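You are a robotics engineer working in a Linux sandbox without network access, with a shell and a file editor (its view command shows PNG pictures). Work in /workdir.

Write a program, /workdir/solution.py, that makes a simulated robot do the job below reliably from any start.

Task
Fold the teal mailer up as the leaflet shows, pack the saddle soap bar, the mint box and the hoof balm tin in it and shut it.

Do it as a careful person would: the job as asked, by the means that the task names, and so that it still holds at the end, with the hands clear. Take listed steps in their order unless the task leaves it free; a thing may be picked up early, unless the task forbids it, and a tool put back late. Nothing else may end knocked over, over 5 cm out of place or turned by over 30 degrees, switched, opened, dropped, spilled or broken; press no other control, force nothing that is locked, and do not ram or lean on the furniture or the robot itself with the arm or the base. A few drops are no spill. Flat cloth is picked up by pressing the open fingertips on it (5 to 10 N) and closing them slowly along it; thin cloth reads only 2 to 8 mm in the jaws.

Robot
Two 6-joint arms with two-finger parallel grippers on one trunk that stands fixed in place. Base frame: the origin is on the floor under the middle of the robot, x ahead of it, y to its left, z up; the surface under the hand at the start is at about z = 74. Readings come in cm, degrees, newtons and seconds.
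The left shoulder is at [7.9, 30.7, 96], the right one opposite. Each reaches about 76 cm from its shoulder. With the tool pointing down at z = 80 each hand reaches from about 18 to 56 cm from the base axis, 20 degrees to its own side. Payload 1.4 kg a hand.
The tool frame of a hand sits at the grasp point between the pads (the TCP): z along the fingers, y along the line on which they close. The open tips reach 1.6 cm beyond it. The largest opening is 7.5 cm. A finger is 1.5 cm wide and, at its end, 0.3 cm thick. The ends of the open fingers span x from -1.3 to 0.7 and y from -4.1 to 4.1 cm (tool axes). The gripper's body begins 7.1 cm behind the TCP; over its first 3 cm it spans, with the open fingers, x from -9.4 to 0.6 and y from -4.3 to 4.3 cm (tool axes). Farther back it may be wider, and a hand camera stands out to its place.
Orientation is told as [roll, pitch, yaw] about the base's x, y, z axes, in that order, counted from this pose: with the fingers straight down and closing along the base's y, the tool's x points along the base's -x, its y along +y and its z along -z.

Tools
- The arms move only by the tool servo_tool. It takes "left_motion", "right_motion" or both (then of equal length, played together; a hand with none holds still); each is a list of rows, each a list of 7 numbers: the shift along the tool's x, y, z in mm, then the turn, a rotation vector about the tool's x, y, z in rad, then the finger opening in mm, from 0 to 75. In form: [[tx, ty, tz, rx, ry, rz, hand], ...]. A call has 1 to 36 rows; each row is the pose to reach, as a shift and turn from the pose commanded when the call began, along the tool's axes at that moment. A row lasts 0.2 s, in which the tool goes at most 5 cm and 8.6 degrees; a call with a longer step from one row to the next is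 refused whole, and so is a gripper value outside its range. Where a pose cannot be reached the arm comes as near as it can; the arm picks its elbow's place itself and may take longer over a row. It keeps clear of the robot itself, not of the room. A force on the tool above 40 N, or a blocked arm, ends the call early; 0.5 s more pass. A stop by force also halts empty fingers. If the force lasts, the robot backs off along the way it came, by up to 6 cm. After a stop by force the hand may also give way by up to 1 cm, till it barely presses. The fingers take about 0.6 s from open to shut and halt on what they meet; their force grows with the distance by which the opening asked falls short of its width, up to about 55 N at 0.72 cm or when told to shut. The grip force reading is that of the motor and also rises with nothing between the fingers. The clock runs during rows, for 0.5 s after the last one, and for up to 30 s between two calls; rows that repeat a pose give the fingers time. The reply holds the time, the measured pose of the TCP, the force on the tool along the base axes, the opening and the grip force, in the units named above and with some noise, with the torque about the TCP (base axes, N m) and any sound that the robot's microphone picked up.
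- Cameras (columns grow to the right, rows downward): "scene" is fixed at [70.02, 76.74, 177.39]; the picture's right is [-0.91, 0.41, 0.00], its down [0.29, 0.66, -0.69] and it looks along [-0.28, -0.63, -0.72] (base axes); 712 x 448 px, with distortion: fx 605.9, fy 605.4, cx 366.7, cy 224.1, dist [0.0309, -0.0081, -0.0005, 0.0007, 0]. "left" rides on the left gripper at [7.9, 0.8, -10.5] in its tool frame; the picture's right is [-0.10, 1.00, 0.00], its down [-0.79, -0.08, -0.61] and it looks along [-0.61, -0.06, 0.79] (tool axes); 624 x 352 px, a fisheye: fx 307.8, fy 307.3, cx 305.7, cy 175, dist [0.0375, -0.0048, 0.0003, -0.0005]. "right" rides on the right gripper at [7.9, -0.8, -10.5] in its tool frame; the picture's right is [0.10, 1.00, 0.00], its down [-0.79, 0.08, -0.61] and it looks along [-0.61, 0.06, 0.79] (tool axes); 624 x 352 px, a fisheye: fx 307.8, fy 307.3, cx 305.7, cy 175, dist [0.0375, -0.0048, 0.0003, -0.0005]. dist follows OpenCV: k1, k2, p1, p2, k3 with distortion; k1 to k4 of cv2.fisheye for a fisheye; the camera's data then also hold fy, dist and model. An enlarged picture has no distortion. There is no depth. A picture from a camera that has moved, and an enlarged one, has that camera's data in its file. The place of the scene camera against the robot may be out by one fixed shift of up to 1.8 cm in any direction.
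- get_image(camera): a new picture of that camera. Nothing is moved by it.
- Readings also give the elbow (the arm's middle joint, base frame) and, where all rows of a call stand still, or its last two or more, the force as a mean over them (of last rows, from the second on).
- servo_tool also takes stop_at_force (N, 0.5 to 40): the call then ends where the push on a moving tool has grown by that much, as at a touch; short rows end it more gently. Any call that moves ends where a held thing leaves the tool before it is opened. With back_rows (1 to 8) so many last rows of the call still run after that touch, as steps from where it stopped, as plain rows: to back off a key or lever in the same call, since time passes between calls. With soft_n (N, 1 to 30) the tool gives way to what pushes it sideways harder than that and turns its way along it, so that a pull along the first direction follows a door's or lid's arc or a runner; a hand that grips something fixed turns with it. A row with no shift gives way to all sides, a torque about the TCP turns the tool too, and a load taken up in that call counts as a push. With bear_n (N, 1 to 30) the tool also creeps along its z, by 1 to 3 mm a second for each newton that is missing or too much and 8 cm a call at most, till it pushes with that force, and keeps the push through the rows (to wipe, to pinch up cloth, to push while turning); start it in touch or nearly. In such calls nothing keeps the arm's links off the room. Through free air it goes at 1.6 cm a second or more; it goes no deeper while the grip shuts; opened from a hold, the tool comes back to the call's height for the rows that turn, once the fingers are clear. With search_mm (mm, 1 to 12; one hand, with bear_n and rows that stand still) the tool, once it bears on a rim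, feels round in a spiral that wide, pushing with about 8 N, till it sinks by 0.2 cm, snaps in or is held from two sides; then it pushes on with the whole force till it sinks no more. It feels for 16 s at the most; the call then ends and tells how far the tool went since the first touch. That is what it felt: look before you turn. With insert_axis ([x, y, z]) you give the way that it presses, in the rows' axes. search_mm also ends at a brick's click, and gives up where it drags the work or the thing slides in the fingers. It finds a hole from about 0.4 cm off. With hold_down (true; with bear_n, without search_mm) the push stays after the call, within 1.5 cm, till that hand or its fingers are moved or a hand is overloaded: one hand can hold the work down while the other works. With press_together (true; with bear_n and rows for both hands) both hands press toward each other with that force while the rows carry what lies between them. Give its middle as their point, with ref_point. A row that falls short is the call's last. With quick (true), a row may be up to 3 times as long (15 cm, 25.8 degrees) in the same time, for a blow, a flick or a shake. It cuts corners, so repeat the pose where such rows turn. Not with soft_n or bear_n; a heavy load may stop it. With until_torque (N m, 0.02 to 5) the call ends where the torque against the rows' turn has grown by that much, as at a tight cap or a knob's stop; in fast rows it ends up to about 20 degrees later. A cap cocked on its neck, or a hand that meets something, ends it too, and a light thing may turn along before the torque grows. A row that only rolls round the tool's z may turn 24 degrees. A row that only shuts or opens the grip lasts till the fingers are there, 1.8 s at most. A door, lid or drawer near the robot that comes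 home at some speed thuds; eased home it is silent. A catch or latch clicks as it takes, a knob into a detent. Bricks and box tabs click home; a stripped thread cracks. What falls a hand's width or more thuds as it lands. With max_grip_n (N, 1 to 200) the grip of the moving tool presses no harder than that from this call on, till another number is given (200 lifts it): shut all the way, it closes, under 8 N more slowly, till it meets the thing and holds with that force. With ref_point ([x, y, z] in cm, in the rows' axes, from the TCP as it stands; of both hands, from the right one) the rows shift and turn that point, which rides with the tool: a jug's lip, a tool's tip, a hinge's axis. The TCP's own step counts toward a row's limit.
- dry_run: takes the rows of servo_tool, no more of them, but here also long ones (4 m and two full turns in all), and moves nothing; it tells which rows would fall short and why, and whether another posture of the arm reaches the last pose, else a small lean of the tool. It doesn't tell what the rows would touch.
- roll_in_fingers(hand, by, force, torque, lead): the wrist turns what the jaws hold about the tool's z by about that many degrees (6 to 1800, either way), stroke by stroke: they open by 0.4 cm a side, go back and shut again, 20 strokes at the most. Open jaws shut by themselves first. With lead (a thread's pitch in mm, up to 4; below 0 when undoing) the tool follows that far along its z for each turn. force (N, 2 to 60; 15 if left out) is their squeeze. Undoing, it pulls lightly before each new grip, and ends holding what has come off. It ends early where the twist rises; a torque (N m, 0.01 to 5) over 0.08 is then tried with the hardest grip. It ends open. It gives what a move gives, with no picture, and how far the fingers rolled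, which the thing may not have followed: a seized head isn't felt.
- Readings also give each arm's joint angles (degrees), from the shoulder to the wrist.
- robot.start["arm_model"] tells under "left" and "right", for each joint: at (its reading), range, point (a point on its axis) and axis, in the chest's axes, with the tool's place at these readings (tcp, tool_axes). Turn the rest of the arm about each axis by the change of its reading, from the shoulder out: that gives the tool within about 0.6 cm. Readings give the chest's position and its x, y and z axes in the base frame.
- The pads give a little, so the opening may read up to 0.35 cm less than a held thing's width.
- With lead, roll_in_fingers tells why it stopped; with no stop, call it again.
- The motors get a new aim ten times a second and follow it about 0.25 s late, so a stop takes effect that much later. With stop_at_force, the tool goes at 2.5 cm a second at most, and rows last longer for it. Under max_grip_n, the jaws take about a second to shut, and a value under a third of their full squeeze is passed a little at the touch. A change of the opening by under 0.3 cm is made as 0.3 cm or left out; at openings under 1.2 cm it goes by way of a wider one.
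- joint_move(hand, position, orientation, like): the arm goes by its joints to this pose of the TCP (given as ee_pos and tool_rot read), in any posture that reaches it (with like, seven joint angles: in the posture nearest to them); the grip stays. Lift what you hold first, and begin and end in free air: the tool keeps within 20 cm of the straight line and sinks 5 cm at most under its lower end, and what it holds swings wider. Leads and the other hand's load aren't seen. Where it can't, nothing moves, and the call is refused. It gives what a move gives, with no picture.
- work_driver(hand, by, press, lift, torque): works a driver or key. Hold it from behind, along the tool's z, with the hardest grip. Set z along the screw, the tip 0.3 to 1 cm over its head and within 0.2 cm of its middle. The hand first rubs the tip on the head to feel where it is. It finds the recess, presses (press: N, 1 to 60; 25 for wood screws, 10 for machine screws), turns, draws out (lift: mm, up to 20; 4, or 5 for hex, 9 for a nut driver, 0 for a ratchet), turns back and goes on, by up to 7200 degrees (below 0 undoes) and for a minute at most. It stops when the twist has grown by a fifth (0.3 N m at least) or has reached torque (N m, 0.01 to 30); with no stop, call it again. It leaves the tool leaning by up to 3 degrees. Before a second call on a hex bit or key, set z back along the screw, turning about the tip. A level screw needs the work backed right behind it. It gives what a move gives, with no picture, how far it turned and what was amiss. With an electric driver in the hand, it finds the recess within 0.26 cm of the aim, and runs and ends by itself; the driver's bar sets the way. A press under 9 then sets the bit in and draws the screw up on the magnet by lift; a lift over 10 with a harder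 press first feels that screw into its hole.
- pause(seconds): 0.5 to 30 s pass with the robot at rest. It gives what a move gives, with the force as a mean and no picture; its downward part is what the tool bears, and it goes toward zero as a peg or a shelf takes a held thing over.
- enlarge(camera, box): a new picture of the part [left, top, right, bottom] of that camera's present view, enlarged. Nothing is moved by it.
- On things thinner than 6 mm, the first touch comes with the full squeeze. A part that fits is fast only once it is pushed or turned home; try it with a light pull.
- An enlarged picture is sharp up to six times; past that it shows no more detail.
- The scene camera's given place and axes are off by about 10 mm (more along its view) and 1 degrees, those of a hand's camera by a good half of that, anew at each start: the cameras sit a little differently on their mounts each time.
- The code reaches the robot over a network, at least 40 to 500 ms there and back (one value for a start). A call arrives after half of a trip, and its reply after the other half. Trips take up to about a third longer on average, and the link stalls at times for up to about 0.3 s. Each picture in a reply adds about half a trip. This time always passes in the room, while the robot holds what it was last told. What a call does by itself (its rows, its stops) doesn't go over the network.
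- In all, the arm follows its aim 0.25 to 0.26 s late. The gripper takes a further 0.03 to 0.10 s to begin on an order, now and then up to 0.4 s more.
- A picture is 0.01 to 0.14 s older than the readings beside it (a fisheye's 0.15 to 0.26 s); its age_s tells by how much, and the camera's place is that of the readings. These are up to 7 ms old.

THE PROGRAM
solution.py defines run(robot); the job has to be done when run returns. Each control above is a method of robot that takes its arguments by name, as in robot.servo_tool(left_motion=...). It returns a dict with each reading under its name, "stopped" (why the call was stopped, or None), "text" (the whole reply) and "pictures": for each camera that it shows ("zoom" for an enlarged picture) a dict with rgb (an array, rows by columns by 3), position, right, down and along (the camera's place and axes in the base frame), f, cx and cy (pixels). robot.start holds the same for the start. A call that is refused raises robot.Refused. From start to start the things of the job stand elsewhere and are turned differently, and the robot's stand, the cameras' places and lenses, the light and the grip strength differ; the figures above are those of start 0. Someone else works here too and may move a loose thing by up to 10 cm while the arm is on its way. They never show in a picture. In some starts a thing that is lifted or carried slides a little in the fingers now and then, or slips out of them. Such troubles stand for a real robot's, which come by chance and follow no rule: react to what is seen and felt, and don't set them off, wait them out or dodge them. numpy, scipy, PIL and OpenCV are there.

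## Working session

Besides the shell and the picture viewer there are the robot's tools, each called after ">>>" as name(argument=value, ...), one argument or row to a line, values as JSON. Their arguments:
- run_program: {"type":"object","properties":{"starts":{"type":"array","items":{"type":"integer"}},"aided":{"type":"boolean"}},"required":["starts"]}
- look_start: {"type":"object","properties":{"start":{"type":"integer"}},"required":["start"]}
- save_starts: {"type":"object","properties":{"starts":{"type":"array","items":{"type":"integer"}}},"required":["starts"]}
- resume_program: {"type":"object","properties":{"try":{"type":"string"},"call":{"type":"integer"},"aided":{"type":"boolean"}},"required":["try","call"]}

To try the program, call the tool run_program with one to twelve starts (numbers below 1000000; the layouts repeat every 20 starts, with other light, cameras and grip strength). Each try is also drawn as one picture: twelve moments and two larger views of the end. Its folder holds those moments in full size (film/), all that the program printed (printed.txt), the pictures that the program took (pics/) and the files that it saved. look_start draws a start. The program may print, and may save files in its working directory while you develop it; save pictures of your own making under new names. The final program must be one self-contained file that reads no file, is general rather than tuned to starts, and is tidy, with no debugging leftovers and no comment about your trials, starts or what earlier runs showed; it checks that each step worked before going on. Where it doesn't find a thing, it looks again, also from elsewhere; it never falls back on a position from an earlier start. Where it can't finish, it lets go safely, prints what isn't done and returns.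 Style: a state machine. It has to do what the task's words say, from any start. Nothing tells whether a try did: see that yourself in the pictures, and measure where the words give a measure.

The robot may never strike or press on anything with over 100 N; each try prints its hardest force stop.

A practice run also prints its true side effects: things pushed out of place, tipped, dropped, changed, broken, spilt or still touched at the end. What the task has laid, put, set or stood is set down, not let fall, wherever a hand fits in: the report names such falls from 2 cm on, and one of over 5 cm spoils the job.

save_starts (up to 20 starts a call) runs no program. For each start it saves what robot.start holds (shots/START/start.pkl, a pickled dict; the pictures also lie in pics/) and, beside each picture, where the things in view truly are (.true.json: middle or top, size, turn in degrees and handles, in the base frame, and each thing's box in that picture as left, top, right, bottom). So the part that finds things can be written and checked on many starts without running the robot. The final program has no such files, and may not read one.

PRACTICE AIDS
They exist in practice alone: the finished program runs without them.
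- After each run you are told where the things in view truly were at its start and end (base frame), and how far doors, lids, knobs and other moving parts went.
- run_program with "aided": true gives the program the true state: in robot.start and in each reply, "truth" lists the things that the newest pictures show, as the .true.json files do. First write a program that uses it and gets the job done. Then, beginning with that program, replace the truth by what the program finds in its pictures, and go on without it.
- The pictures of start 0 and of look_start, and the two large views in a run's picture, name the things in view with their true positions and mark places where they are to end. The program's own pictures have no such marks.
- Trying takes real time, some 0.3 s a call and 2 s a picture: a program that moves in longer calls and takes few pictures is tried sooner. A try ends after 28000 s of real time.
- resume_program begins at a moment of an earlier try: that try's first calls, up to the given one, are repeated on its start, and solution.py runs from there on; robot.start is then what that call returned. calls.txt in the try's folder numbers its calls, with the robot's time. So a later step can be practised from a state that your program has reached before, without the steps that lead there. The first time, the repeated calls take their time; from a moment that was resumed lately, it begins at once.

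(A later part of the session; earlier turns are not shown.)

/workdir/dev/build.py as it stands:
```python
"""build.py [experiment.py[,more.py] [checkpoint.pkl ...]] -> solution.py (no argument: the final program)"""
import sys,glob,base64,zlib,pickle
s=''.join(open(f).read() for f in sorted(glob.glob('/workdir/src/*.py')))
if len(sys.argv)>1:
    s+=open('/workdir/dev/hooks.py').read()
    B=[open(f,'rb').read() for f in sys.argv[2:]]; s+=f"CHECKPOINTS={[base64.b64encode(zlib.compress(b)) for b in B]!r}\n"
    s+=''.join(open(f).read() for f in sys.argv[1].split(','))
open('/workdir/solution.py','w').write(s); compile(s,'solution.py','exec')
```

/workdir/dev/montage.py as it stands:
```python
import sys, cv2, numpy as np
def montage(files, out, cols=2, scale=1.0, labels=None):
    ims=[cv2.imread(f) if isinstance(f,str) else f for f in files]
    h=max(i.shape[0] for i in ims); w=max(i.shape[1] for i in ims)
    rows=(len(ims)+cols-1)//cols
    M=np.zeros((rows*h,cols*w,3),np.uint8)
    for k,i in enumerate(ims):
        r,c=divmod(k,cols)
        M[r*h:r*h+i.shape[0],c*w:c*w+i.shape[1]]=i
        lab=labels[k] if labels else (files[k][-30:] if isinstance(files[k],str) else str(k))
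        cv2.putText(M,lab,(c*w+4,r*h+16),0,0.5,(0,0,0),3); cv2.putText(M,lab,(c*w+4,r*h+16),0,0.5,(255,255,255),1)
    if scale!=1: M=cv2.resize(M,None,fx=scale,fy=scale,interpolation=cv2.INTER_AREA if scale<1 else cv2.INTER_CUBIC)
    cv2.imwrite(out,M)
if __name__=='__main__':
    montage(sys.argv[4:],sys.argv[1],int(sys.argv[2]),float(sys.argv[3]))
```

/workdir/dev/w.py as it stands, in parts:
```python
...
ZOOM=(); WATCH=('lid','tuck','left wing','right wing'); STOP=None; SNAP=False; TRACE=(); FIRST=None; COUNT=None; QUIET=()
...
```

```bash
cd /workdir; cd runs/123_start59/pics; python3 ../../../dev/montage.py /workdir/view/m.png 2 0.9 287_zoom.png 289_zoom.png 291_zoom.png 293_zoom.png; cd /workdir; grep -n "raise_side\|roll_side" -A1 runs/097_start14/log.txt | cut -c1-150 | head -40; sed -n 1,60p src/b_model.py
```

```text
2:    265 roll_side l tip=[19.9 -0.1  5.9] e=[-0.2 -0.1  0.2] dR=[ 0. -0. -0.] g=3.36
3-        M(38.8,1.2,74.2,-88) front=90 li=1 lt=1 lo=45 back=88 lfe=96
4:    267 roll_side l tip=[ 9.4 -0.3  7.8] e=[-0.2 -0.3  0. ] dR=[-0. -0. -0.] g=3.36
5-        M(38.8,1.2,74.1,-88) lt=11 li=8 front=90 lo=90 lfe=96 lbe=93
6:    269 roll_side l tip=[8.4 0.1 4.8] e=[0.  0.1 0.4] dR=[ 0. -0. -1.] g=2.08
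7-        M(38.8,1.2,74.1,-88) lt=100 lo=90 li=40 lfe=95 lbe=93 front=90
# ---------------------------------------------------------------- the mailer

CARD = 0.27
HALF_WIDTH, HALF_DEPTH, HEIGHT = 9.33, 5.15, 6.3
EAR_HINGE, EAR_END = 8.99, 13.58
WING_HINGE, WING_END = 8.21, 13.5
FRONT_END, LID_HINGE, TUCK_HINGE, TUCK_END = 11.39, 11.44, 21.48, 27.12
TOP_HINGE, INNER_HINGE, INNER_END = 15.63, 16.3, 22.23
LID_LENGTH = TUCK_HINGE - LID_HINGE

Panel = namedtuple('Panel', 'parent pivot axis outline')


def mailer_panels():
    """The blank's panels, parents first, with their outlines as they lie flat."""
    panels = {}

    def add(name, parent, pivot, axis, outline):
        panels[name] = Panel(parent, vec(*pivot, CARD / 2), vec(*axis, 0), np.array(outline, float))

    def both(half):
        return half + [(-x, y) for x, y in half[::-1]]

    add('base', None, (0, 0), (1, 0), both([(HALF_WIDTH, -HALF_DEPTH), (HALF_WIDTH, HALF_DEPTH)]))
    add('front', 'base', (0, -HALF_DEPTH), (-1, 0),
        both([(0.3, -10.34), (0.8, -10.6), (1.12, -FRONT_END), (EAR_HINGE, -FRONT_END), (EAR_HINGE, -HALF_DEPTH)]))
    add('back', 'base', (0, HALF_DEPTH), (1, 0), both([(EAR_HINGE, HALF_DEPTH), (EAR_HINGE, LID_HINGE)]))
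    add('lid', 'back', (0, LID_HINGE), (1, 0), both([(WING_HINGE, LID_HINGE), (WING_HINGE, TUCK_HINGE)]))
    add('tuck', 'lid', (0, TUCK_HINGE), (1, 0),
        both([(7.68, TUCK_HINGE), (7.68, 24.9), (7.52, 25.75), (7.0, 26.52), (6.28, 26.98), (5.5, TUCK_END)]))
    ear = [(EAR_HINGE, 5.5), (13.2, 5.5), (EAR_END, 5.88), (EAR_END, 9.62), (11.15, 11.04), (EAR_HINGE, 11.18)]
    flaps = [
        ('front ear', 'front', EAR_HINGE, [(x, -y) for x, y in ear[::-1]]),
        ('back ear', 'back', EAR_HINGE, ear),
        ('wing', 'lid', WING_HINGE, [(WING_HINGE, 11.78), (9.43, 12.02), (10.68, 12.72), (11.78, 13.7),
                                     (12.8, 14.95), (WING_END, 16), (WING_END, 18.8), (WING_HINGE, 20.78)]),
        ('outer', 'base', HALF_WIDTH, [(HALF_WIDTH, -HALF_DEPTH), (9.8, -5.28), (TOP_HINGE, -5.28),
                                       (TOP_HINGE, 5.28), (9.8, 5.28), (HALF_WIDTH, HALF_DEPTH)]),
        ('top', '{} outer', TOP_HINGE, [(TOP_HINGE, -4.86), (INNER_HINGE, -4.83),
                                        (INNER_HINGE, 4.83), (TOP_HINGE, 4.86)]),
        ('inner', '{} top', INNER_HINGE, [(INNER_HINGE, -4.83), (INNER_END, -4.5),
                                          (INNER_END, 4.5), (INNER_HINGE, 4.83)])]
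    for hand, side in SIDE.items():
        for name, parent, hinge, outline in flaps:
            add(f'{hand} {name}', parent.format(hand), (side * hinge, 0), (0, -side),
                [(side * x, y) for x, y in outline[::side]])
    return panels


PANELS = mailer_panels()
NAMES = list(PANELS)
PLACE, CREASES = ['x', 'y', 'yaw'], NAMES[1:]
CHART_SCALE, CHART_HALF = 40, 30


def panel_chart():
    """A raster of the flat blank that holds each panel's number, and -1 beside the card."""
    chart = np.full((2 * CHART_HALF * CHART_SCALE,) * 2, -1, np.int16)
    for number, panel in reversed(list(enumerate(PANELS.values()))):
        cv2.fillPoly(chart, [np.round((panel.outline + CHART_HALF) * CHART_SCALE).astype(np.int32)], number)
```

View /workdir/view/m.png

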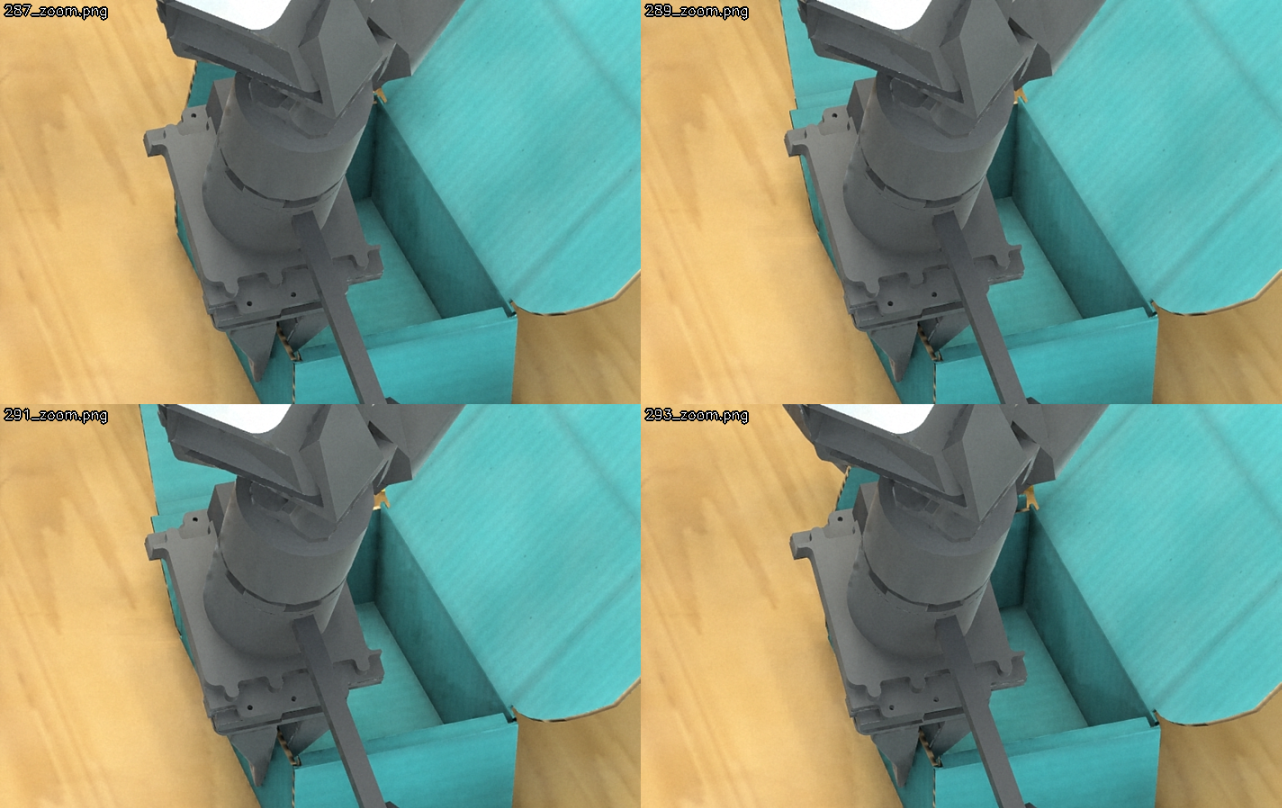

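```bash
cd /workdir; cat > dev/o.py <<'E'
TRACE=('side',); SNAP='zl'; ZOOM=((6,0,4),10); COUNT=1; QUIET=('both','clasp','shut','tilt')
WATCH=('right outer','right top','right inner','right front ear','right back ear','back','front')
E
python3 dev/build.py dev/w.py,dev/o.py runs/122_start61/ck_214.pkl
```

```text
(no output)
```

>>> resume_program(
  try="122_start61",
  call=214,
  aided=true,
)

```text
start 61: the program ran to its end; ended at 683 s after 81 calls; force stops 0; side effects: none; picture: runs/124_start61/film.png
truly, at the start (base frame, cm): teal mailer middle [22.1, -4.3, 74.1], turned -105.0 degrees; saddle soap bar middle [38.5, 22.3, 74.9], turned -6.0 degrees; teal mailer inside top [22.5, -4.4, 74.3], turned -105.0 degrees; mint box middle [20.4, 25.9, 74.8], turned -141.0 degrees; hoof balm tin middle [37.0, -32.6, 74.9], turned 38.0 degrees; teal mailer left inner wall middle [27.1, 14.4, 74.1], turned to -0.0 degrees (shut 90.0, open 0.0); teal mailer left wall top middle [26.2, 11.1, 74.1], turned to -0.0 degrees (shut 90.0, open 0.0); teal mailer left back ear middle [32.9, 4.5, 74.1], turned to 0.0 degrees (shut 90.0, open 0.0); teal mailer left outer wall middle [25.3, 7.8, 74.1], turned to -0.0 degrees (shut 90.0, open 0.0); teal mailer left lid wing middle [40.7, 1.6, 74.1], turned to 0.0 degrees (shut 90.0, open 0.0); teal mailer right back ear middle [27.2, -17.3, 74.1], turned to 0.0 degrees (shut 90.0, open 0.0); teal mailer right lid wing middle [35.4, -18.7, 74.1], turned to 0.0 degrees (shut 90.0, open 0.0); teal mailer back wall middle [30.2, -6.5, 74.1], turned to -0.0 degrees (shut 90.0, open 0.0); teal mailer lid middle [38.0, -8.5, 74.1], turned to -0.0 degrees (shut 90.0, open 0.0); teal mailer right outer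 wall middle [19.0, -16.4, 74.1], turned to -0.0 degrees (shut 90.0, open 0.0); teal mailer right wall top middle [18.1, -19.8, 74.1], turned to -0.0 degrees (shut 90.0, open 0.0)
truly, at the end (base frame, cm): teal mailer middle [39.1, -0.7, 74.1], turned -99.0 degrees; saddle soap bar middle [45.7, 35.5, 74.9], turned 7.0 degrees; teal mailer inside top [39.5, -0.7, 74.3], turned -99.0 degrees; mint box middle [20.4, 25.9, 74.8], turned -141.0 degrees; hoof balm tin middle [39.6, -36.4, 74.9], turned 30.0 degrees; teal mailer right inner wall middle [37.5, -10.8, 80.7], turned to 70.4 degrees (shut 90.0, open 0.0); teal mailer right wall top middle [37.1, -13.7, 79.5], turned to 40.8 degrees (shut 90.0, open 0.0); teal mailer left front ear middle [37.5, 8.4, 77.2], turned to 95.9 degrees (shut 90.0, open 0.0); teal mailer right outer wall middle [37.4, -11.8, 76.6], turned to 51.7 degrees (shut 90.0, open 0.0); teal mailer right back ear middle [41.8, -10.5, 77.8], turned to 81.2 degrees (shut 90.0, open 0.0); teal mailer right front ear middle [34.8, -9.1, 77.2], turned to 90.0 degrees (shut 90.0, open 0.0); teal mailer right lid wing middle [49.3, -12.8, 82.3], turned to 8.8 degrees (shut 90.0, open 0.0); teal mailer left back ear middle [44.5, 7.3, 77.8], turned to 97.0 degrees (shut 90.0, open 0.0); teal mailer left outer wall middle [40.9, 11.7, 74.2], turned to 0.6 degrees (shut 90.0, open 0.0); teal mailer left wall top middle [41.5, 15.1, 74.2], turned to 0.3 degrees (shut 90.0, open 0.0); teal mailer left inner wall middle [42.0, 18.5, 74.3], turned to 0.1 degrees (shut 90.0, open 0.0)
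truly, parts that move: teal mailer left inner wall turns from 90 (shut) to 0 (open) degrees: -0 at the start, -0 to 0.2 on the way, 0.1 at the end; teal mailer left wall top turns from 90 (shut) to 0 (open) degrees: -0 at the start, -0 to 0.4 on the way, 0.3 at the end; teal mailer left back ear turns from 90 (shut) to 0 (open) degrees: 0 at the start, -68.9 to 168 on the way, 97 at the end; teal mailer left outer wall turns from 90 (shut) to 0 (open) degrees: -0 at the start, -0 to 4.9 on the way, 0.6 at the end; teal mailer left lid wing turns from 90 (shut) to 0 (open) degrees: 0 at the start, 0 to 2.5 on the way, 1.2 at the end; teal mailer right back ear turns from 90 (shut) to 0 (open) degrees: 0 at the start, -68.9 to 150.1 on the way, 81.2 at the end; teal mailer right lid wing turns from 90 (shut) to 0 (open) degrees: 0 at the start, 0 to 30.8 on the way, 8.8 at the end; teal mailer back wall turns from 90 (shut) to 0 (open) degrees: -0 at the start, -0.2 to 158.3 on the way, 67.4 at the end
```

```bash
cd /workdir; cat > dev/tr.sh <<'E'
#!/bin/bash
# tr.sh RUN_startN: trace with the truth on the same line
python3 - "$1" <<'P'
import sys,re
out=[]
for l in open(f'/workdir/runs/{sys.argv[1]}/log.txt'):
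    l=l.rstrip()
    if l.startswith('       ') and out: out[-1]+=' | '+' '.join(sorted(l.split()))
    else: out.append(re.sub(r"; the commanded.*|\['stopped.*",'',l))
print('\n'.join(re.sub(r' +',' ',re.sub(r'(?<=\d)\.(?=[ \]])','',o))[:210] for o in out))
P
E
chmod +x dev/tr.sh; dev/tr.sh 124_start61; ls runs/124_start61/pics | grep png | awk -F_ '$1>260' | tr '\n' ' '
```

```text
214 t581 side right
 215 side r tip=[22.1 -1 10.8] e=[ 0.1 -0 -0.2] dR=[-0 -1 0] g=0.00 | M(40.5,-1.0,74.2,-94) rbe=86 rfe=100 ri=-0 ro=-0 rt=0
 218 clasp l tip=[ 8.4 -5.1 9.5] e=[-0.1 0 -0.1] dR=[-0 0 -0] g=5.40 | M(40.5,-1.0,74.2,-94) back=66 front=89 rbe=86 ri=-0 ro=-0 rt=0
 221 clasp l tip=[ 3.9 -4.6 1.8] e=[-0.1 0.5 0 ] dR=[1 0 0] g=2.00 | M(40.5,-1.0,74.2,-94) back=66 front=89 rfe=100 ri=-0 ro=-0 rt=0
 224 shut l tip=[ 3.9 -4.6 1.8] e=[-0.1 0.5 0 ] dR=[1 0 1] g=0.19 | M(41.3,-1.0,74.2,-94) back=66 front=89 rfe=100 ri=-0 ro=0 rt=0
 227 clasp l tip=[ 4.1 -4.8 1.5] e=[ 0.1 0.3 -0.3] dR=[0 1 1] g=0.19 | M(41.3,-1.0,74.2,-93) back=67 front=89 rfe=100 ri=-0 ro=0 rt=0
 230 right_back_wall r tip=[8.6 7.8 2.8] e=[ 1.1 -0.5 0 ] dR=[-0 -0 -1] g=0.00 | M(41.5,-0.9,74.1,-92) back=63 front=89 rbe=104 rfe=100 ri=-0 ro=0 rt=0
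 233 right_back_wall r tip=[7.5 4.4 3.5] e=[ 0 -0.9 -0.7] dR=[-3 -0 0] g=0.00 | M(41.5,-0.9,74.2,-92) back=63 front=89 rbe=113 rfe=100 ri=-0 ro=0 rt=0
 236 right_back_wall r tip=[15.7 7.6 3.8] e=[0.2 0.3 0.2] dR=[ 1 -0 -1] g=0.00 | M(41.5,-0.9,74.2,-92) back=66 front=89 rbe=86 ri=-0 ro=0 rt=0
 239 raise_side r tip=[22.4 -0.1 8 ] e=[-0 -0.1 0 ] dR=[-0 -0 -0] g=7.51 | M(41.5,-0.9,74.2,-92) back=66 front=89 rfe=100 ri=-0 ro=0 rt=0
 242 raise_side r tip=[22.5 0 4.2] e=[0.1 0 0.2] dR=[ 1 -0 0] g=7.48 | M(41.5,-0.9,74.2,-92) back=66 front=89 rfe=100 ri=-0 ro=0 rt=0
 245 tilt l tip=[ 4.3 -5 2.2] e=[ 0.2 0.2 -0.1] dR=[1 1 0] g=0.19 | M(41.0,-0.7,74.9,-94) back=66 front=89 rfe=100 ri=-0 ro=0 rt=0
 248 raise_side r tip=[17.3 -0.3 4 ] e=[-0 -0.3 0.1] dR=[-1 0 -0] g=7.51 | M(40.9,-0.7,74.9,-94) back=66 front=89 rbe=86 rfe=100 ri=-0 ro=0 rt=0
 251 raise_side l tip=[ 4.1 -5.2 1.5] e=[ 0.1 -0 -0.3] dR=[-0 1 0] g=0.19 | M(40.9,-1.0,74.1,-94) back=66 front=90 rbe=86 rfe=100 ri=2 ro=6 rt=3
 254 raise_side r tip=[ 7.5 -0 12.9] e=[-0.1 -0 -0.1] dR=[-0 0 -0] g=7.51 | M(40.9,-1.0,74.1,-94) back=66 front=90 rbe=91 rfe=100 ri=4 ro=91 rt=6
 257 raise_side r tip=[ 6.9 0.1 12.5] e=[ 0.2 0.1 -0.3] dR=[-1 -0 -1] g=7.51 | M(40.9,-1.0,74.1,-94) back=66 front=90 rbe=91 rfe=100 ri=10 ro=91 rt=14
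 260 raise_side r tip=[19.3 0.7 10.8] e=[-0 0.7 0.2] dR=[ 1 -1 -1] g=7.51 | M(40.9,-1.0,74.2,-94) back=66 front=90 rbe=86 rfe=100 ri=1 ro=48 rt=1
 263 roll_side r tip=[20 -0 5.7] e=[-0.1 -0 -0 ] dR=[0 0 0] g=3.43 | M(40.9,-1.0,74.2,-94) back=66 front=90 rbe=86 rfe=100 ri=1 ro=48 rt=1
 266 roll_side r tip=[ 9.5 -0.3 7.7] e=[-0.2 -0.3 -0 ] dR=[-0 0 0] g=3.43 | M(40.9,-1.0,74.1,-94) back=66 front=90 rbe=91 rfe=100 ri=8 ro=91 rt=10
 269 roll_side r tip=[8.4 0.2 4.8] e=[0 0.2 0.4] dR=[ 0 -0 0] g=2.08 | M(41.0,-1.0,74.1,-94) back=66 front=90 rbe=93 rfe=99 ri=78 ro=90 rt=69
 272 unclasp l tip=[ 8.3 -4.8 9.7] e=[-0.2 0.3 0.2] dR=[ 1 -1 0] g=5.00 | M(41.0,-1.0,74.1,-94) back=66 front=90 rbe=89 rfe=93 ri=80 ro=88 rt=71
 275 side l tip=[22 -3 13.9] e=[-0 -0 -0.1] dR=[ 0 0 -0] g=5.00 | M(41.0,-1.0,74.1,-94) back=66 front=90 rbe=89 rfe=93 ri=80 ro=88 rt=71
 278 lock_side r tip=[8.1 0.4 3.3] e=[-0.3 0.4 0.4] dR=[ 1 1 -0] g=4.00 | M(41.0,-0.9,74.1,-94) back=66 front=89 rbe=90 rfe=92 ri=87 ro=89 rt=68
 ! 281 stopped in row 7 (right hand): the held thing left the tool
 282 lock_side r tip=[8.9 0.4 2.9] e=[-0.7 0.4 0.8] dR=[1 1 0] g=1.89 | M(41.0,-0.8,74.1,-93) back=66 front=89 rbe=90 rfe=90 ri=114 ro=90 rt=63
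 285 lock_side r tip=[8.7 0.3 2.5] e=[-0.3 0.3 0.7] dR=[1 0 1] g=0.86 | M(41.0,-0.8,74.3,-93) back=66 front=89 rbe=90 rfe=90 ri=120 ro=90 rt=59
 288 unclasp r tip=[ 8.8 -2.9 10.4] e=[-0.2 0.2 0.1] dR=[ 1 0 -0] g=4.97 | M(39.1,-0.7,74.1,-99) back=67 front=89 rbe=81 rfe=90 ri=70 ro=52 rt=41
 291 both l tip=[13.8 -4.7 17.1] e=[0 0.2 0.1] dR=[ 1 0 -0] g=7.29
 291 both r tip=[14.1 -3 17.2] e=[-0.1 0.1 0.2] dR=[0 0 1] g=7.34 | M(39.1,-0.7,74.1,-99) rbe=81 rfe=90 ri=70 ro=52 rt=41
 saw a0.70 M(38.6,-0.3,-98) front=88 back=70 lid=-46 lfe=98 lbe=99 li=4 rfe=90 rbe=87 rw=8 ro=53 rt=48 ri=62 | [0.1 0.02 0.5 ] rbe+6 rt+8 ri-8
262_zoom.png 263_left.png 265_zoom.png 266_left.png 268_zoom.png 269_left.png 271_zoom.png 272_left.png 274_zoom.png 276_left.png 278_zoom.png 279_left.png 281_zoom.png 282_left.png 284_zoom.png 285_left.png 287_zoom.png 288_left.png 290_zoom.png 291_left.png 293_zoom.png 294_left.png 296_zoom.png 297_left.png 299_zoom.png 300_left.png 302_zoom.png 303_left.png 306_zoom.png 307_left.png 309_zoom.png 310_left.png 312_zoom.png 313_left.png 315_zoom.png 316_left.png 318_zoom.png 319_left.png 321_zoom.png 322_left.png 324_zoom.png 325_left.png 328_zoom.png 329_left.png 332_zoom.png 333_left.png 335_zoom.png 336_left.png 338_zoom.png 339_left.png 340_left.png 341_right.png 
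```

```bash
cd /workdir; python3 - <<'E'
import glob,re,numpy as np
for run in ('104','109','110','113','122'):
    rows={}
    for d in sorted(glob.glob(f'runs/{run}_*')):
        prev=None; st=None
        for l in open(d+'/log.txt'):
            if m:=re.match(r'(\d+) t(\d+) (\S+) ?(.*)',l): st=m[3]+' '+m[4].strip(); first=True
            elif m:=re.match(r'  saw a(\S+) M\((.*?)\)',l):
                v=np.array(m[2].split(','),float)
                if prev is not None and float(m[1])>.6 and first: rows.setdefault(st,[]).append(v-prev)
                prev=v; first=False
    print(run,' | '.join(f"{k}: {np.median(v,0).round(1)} max{np.max(v,0)[0]:.1f} n{len(v)}" for k,v in rows.items() if k.split()[0] in('ears','side','wing','tuck') and len(v)>2))
E
grep -h "shut [lr] tip=\[ [34]" -B2 -A1 runs/*/log.txt | grep -v "^--" | cut -c1-100 | tail -40
```

```text
104 ears left: [ 0.6 -0.   0. ] max0.8 n6 | ears right: [0.8 0.1 1. ] max0.9 n6 | side right: [0.8 0.6 1. ] max1.1 n6 | side left: [ 0.6 -0.6 -0.5] max0.9 n6 | tuck : [ 0.4 -0.2  0. ] max0.6 n4 | wing right: [0.4 0.  0. ] max0.7 n7
109 ears left: [ 0.7 -0.1 -1. ] max0.8 n12 | ears right: [0.5 0.1 1. ] max0.9 n12 | side right: [0.8 0.6 0.5] max1.0 n12 | side left: [ 0.6 -0.6 -1. ] max0.9 n12 | tuck : [ 0.6 -0.3 -1. ] max1.2 n11 | wing right: [0.3 0.  0. ] max0.8 n17 | wing left: [ 0.4 -0.1  0. ] max0.6 n7
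110 ears left: [ 0.6 -0.1  0. ] max0.9 n12 | ears right: [0.6 0.  0.5] max0.9 n12 | side right: [0.9 0.7 1. ] max1.4 n12 | side left: [ 0.5 -0.5 -1. ] max0.9 n12 | tuck : [ 0.5 -0.3  0. ] max0.8 n12 | wing right: [0.4 0.1 0. ] max0.7 n18
113 ears left: [ 0.6 -0.1 -1. ] max0.9 n12 | ears right: [0.7 0.1 0.5] max1.0 n12 | side right: [0.8 0.6 1. ] max1.0 n12 | side left: [ 0.7 -0.7 -1. ] max0.9 n12 | tuck : [ 0.5 -0.2 -1. ] max1.2 n11 | wing right: [0.4 0.  0. ] max0.6 n12
122 ears left: [ 0.6 -0.1 -1. ] max1.1 n13 | ears right: [0.6 0.1 1. ] max1.0 n14 | side right: [-0.6  0.3 -2. ] max1.0 n17 | side left: [ 0.2 -0.5  0. ] max1.1 n17 | tuck : [ 0.5 -0.3 -1. ] max0.9 n8 | wing right: [0.3 0.1 0. ] max0.4 n8
    161 clasp r tip=[ 9.6 -5.2  9.5] e=[ 0.1 -0.  -0.1] dR=[-0. -0. -0.] g=5.49
    163 clasp r tip=[ 4.9 -4.9  1.8] e=[-0.1  0.3 -0. ] dR=[ 0. -0. -0.] g=1.98
    165 shut r tip=[ 4.9 -4.9  1.8] e=[-0.1  0.3 -0. ] dR=[ 0. -0. -0.] g=0.19
    167 clasp r tip=[ 5.2 -5.1  1.5] e=[ 0.2  0.  -0.3] dR=[ 0. -1. -0.] g=0.19
    233 clasp r tip=[ 8.5 -5.2 10.7] e=[-0.  -0.1 -0.1] dR=[-1.  0. -1.] g=4.03
    235 clasp r tip=[ 4.1 -5.1  3. ] e=[ 0.1  0.1 -0. ] dR=[ 0. -0. -0.] g=2.01
    237 shut r tip=[ 4.  -5.1  3. ] e=[ 0.  0. -0.] dR=[-0. -0. -0.] g=0.22
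    239 clasp r tip=[ 4.1 -5.1  3. ] e=[ 0.1  0.1 -0. ] dR=[-0. -0. -0.] g=0.22
    233 clasp r tip=[ 4.1 -5.1  3.1] e=[0.1 0.1 0.1] dR=[ 0. -0. -1.] g=2.00
        M(39.1,5.3,74.1,-87) back=65 lid=-43
    235 shut r tip=[ 4.1 -5.   3.1] e=[0.1 0.1 0.1] dR=[ 0. -0. -1.] g=0.22
        M(39.5,5.3,74.2,-88) back=66 lid=-43
    223 clasp r tip=[ 3.9 -4.9  1.8] e=[-0.1  0.2  0. ] dR=[ 0. -0. -1.] g=1.96
        M(39.2,0.6,74.1,-90) front=88 back=88 li=0 lfe=99 lt=0 lbe=92
    225 shut r tip=[ 3.8 -4.8  1.9] e=[-0.2  0.3  0.1] dR=[ 1.  0. -0.] g=0.20
        M(39.8,0.6,74.2,-90) front=89 back=88 li=0 lfe=99 lt=0 lbe=92
    221 clasp l tip=[ 3.9 -4.6  1.8] e=[-0.1  0.5  0. ] dR=[1. 0. 0.] g=2.00
        M(40.5,-1.0,74.2,-94) front=89 back=66 ri=-0 rfe=100 rt=0 ro=-0
    224 shut l tip=[ 3.9 -4.6  1.8] e=[-0.1  0.5  0. ] dR=[1. 0. 1.] g=0.19
        M(41.3,-1.0,74.2,-94) front=89 back=66 ri=-0 rfe=100 rt=0 ro=0
```

```bash
cd /workdir; cat src/a_base.py
```

```text
"""Folds the teal mailer, packs the soap, the mint box and the tin in it and shuts it.

Lengths are in cm, angles in degrees, forces in N. The mailer's frame has its origin on the table
under the middle of the base, X to the right, Y toward the lid and Z up.
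"""
import re
from collections import Counter, namedtuple

import cv2
import numpy as np
from scipy.optimize import least_squares
from scipy.spatial import KDTree
from scipy.spatial.transform import Rotation

TABLE = 74.0
HANDS = ('left', 'right')
SIDE = {'left': -1, 'right': 1}
OTHER = {'left': 'right', 'right': 'left'}
EX, EY, EZ = np.eye(3)


class Setback(Exception):
    """A step did not work out; it may be tried again after a new look."""


# ---------------------------------------------------------------- geometry

def vec(*values):
    return np.array(values, float)


def unit(v):
    return np.asarray(v, float) / (np.linalg.norm(v, axis=-1, keepdims=True) + 1e-12)


def sind(angle):
    return np.sin(np.radians(angle))


def cosd(angle):
    return np.cos(np.radians(angle))


def wrap(angle, period=360):
    return (angle + period / 2) % period - period / 2


def rotvec(v):
    return Rotation.from_rotvec(v, degrees=True).as_matrix()


def logrot(R):
    return Rotation.from_matrix(R).as_rotvec(degrees=True)


def rot(axis, angle):
    return rotvec(np.multiply.outer(angle, axis))


DOWN = np.diag([-1.0, 1.0, -1.0])


def tool(yaw=0.0, lean=(0.0, 0.0)):
    """Attitude in the mailer's frame. At yaw 0 the camera is at the front and the fingers close
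    along X; lean tells by how many degrees the tips then point toward X and Y."""
    return rotvec([lean[1], -lean[0], 0]) @ rot(EZ, yaw + 90) @ DOWN


# ---------------------------------------------------------------- arms

JOINT_LOW = vec(-148, -88, 2, -88, 2, -118)
JOINT_HIGH = vec(173, 118, 175, 88, 178, 118)
STIFFNESS = np.radians(vec(80, 80, 80, 10, 10, 10))     # N m per degree
DEAD_BAND = vec(0.38, 1.15, 0.87, 0.85, 0.9, 0.9)       # by so much friction holds a joint back
DROOP = vec(0, 0.1, 0.14, 0.1, 0, 0)
BACKLASH = vec(0.2, 0.12, 0.06, 0.1, 0.1, 0.08)
UPPER_ARM, FOREARM, WRIST_LINK, HAND_LINK = 26.4, vec(24.5, 0, 6), 7.4, vec(4.4, 0, 16.63)
LINK_MASSES = vec(1.3, 1.0, 0.45, 0.4, 0.6)
FLANGE = np.array([[0, 0, 1.0], [0, 1, 0], [-1, 0, 0]])
TIP = vec(0, 0, 1.6)
HULL = np.array([(x, y, z, 0.3) for x in (-9.4, 0.6) for y in (-4.3, 4.3) for z in (-7.1, -10.1)]
                + [(7.9, 0, -10.5, 2.9), (-4.4, 0, -13, 3.1), (-4.4, 0, -16.6, 3.5)])      # balls: x, y, z, radius

Chain = namedtuple('Chain', 'tcp R origins axes')


def arm_base(side):
    return vec(6, -30 * side, 96)


def forward(side, q):
    """The tool's pose and each joint's origin and axis for angles q (..., 6)."""
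    q1, q2, q3, q4, q5, q6 = np.moveaxis(np.asarray(q, float), -1, 0)
    R1 = rot(EZ, side * q1)
    R3 = R1 @ rot(EY, q2 + q3 - 90)
    R4 = R3 @ rot(EY, q4)
    R5 = R4 @ rot(EZ, -side * (q5 - 90))
    R = R5 @ rot(EX, side * q6) @ FLANGE
    shoulder = arm_base(side) + 2 * R1[..., 0]
    elbow = shoulder + UPPER_ARM * (R1 @ rot(EY, q2))[..., 2]
    knuckle = elbow + R3 @ FOREARM
    wrist = knuckle + WRIST_LINK * R4[..., 0]
    origins = [shoulder - 2 * R1[..., 0], shoulder, elbow, knuckle, wrist, wrist]
    axes = [side * R1[..., 2], R1[..., 1], R1[..., 1], R1[..., 1], -side * R4[..., 2], side * R5[..., 0]]
    return Chain(wrist + R @ HAND_LINK, R, np.stack(origins, -2), np.stack(axes, -2))


def inverse(side, tcp, R):
    """Joint angles for a pose of the tool, and their least distance from a limit (below 0: out of reach)."""
    wrist = tcp - R @ HAND_LINK - arm_base(side)
    swing = np.degrees(np.arctan2(wrist[1], wrist[0]))
    pitch, yaw, roll = Rotation.from_matrix(rot(EZ, -swing) @ R @ FLANGE.T).as_euler('YZX', degrees=True)
    out = np.hypot(*wrist[:2]) - 2 - WRIST_LINK * cosd(pitch)
    up = wrist[2] + WRIST_LINK * sind(pitch)
    span, fore = np.hypot(out, up), np.linalg.norm(FOREARM)

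    def corner(a, b, c):
        return np.degrees(np.arccos(np.clip((a * a + b * b - c * c) / (2 * a * b), -1, 1)))

    q2 = 90 - np.degrees(np.arctan2(up, out)) - corner(UPPER_ARM, span, fore)
    q3 = 180 - corner(UPPER_ARM, fore, span) + np.degrees(np.arctan2(FOREARM[2], FOREARM[0]))
    q = vec(side * swing, q2, q3, pitch - q2 - q3 + 90, 90 - side * yaw, side * roll)
    return q, min((q - JOINT_LOW).min(), (JOINT_HIGH - q).min(), 4 * (UPPER_ARM + fore - span - 0.5))


def trunk_clearance(side, q, gap):
    """How far the hand, its camera and its wrist keep from the platform and the arms' columns."""
    chain = forward(side, q)
    hull = np.vstack([HULL, [(0, y * (gap / 2 + 0.3), 1.6, 0.3) for y in (-1, 1)]])
    balls = np.vstack([chain.tcp + hull[:, :3] @ chain.R.T, chain.origins[4] - 5.8 * side * chain.axes[4]])
    platform = np.linalg.norm(np.maximum(np.abs(balls - vec(0, 0, 80)) - vec(17.3, 43, 5), 0), axis=1)
    beside = np.hypot(balls[:, 0] - 6, np.abs(balls[:, 1]) - 30) - 6.5
    column = np.hypot(np.maximum(beside, 0), np.maximum(balls[:, 2] - 98, 0))
    return (np.minimum(platform, column) - np.r_[hull[:, 3], 3.7]).min()


def joint_torques(chain, point, force):
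    """N m at each joint for a force at a point."""
    return (chain.axes * np.cross(point - chain.origins, force)).sum(-1) / 100


def weight_torques(chain):
    _, shoulder, elbow, knuckle, wrist, _ = chain.origins
    centres = [(shoulder + elbow) / 2, (elbow + knuckle) / 2, knuckle, wrist, wrist + 8 * chain.R[:, 2]]
    return sum(joint_torques(chain, centre, -9.81 * mass * EZ) * (np.arange(6) <= last)
               for centre, mass, last in zip(centres, LINK_MASSES, (1, 2, 2, 3, 5)))


class Arm:
    """What lies between an arm's readings and its true pose: joint offsets, sag and the camera's seat."""

    PRIOR = np.r_[np.zeros(6), 0, 0.1, 0.3, 0.3, 0.3, 0, np.zeros(6)]
    SPREAD = np.r_[1, 1, 1.5, 3, 3, 3, 1e-3, 0.15, 0.3, 0.5, 0.5, 1e-3, 0.4, 0.4, 0.4, 0.7, 0.7, 0.7]

    def __init__(self, hand, start):
        self.side = SIDE[hand]
        self.errors = self.PRIOR.copy()
        chain, picture = forward(self.side, read_joints(start, hand)), start['pictures'][hand]
        self.seat = chain.R.T @ (picture['position'] - chain.tcp), chain.R.T @ picture_axes(picture)

    def deviation(self, q, lead):
        sag = self.errors[6:12] * weight_torques(forward(self.side, q))
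        return self.errors[:6] + sag - BACKLASH * lead / DEAD_BAND

    def camera(self, q_true):
        chain = forward(self.side, q_true)
        position, axes = self.seat[0] + self.errors[12:15], self.seat[1] @ rotvec(self.errors[15:])
        return chain.tcp + chain.R @ position, chain.R @ axes


def read_joints(reply, hand):
    return np.array(reply[hand + '_joint angles'], float)[[0, 1, 3, 4, 5, 6]]


def picture_axes(picture):
    return Rotation.from_matrix(np.stack([picture[k] for k in ('right', 'down', 'along')], 1)).as_matrix()
```

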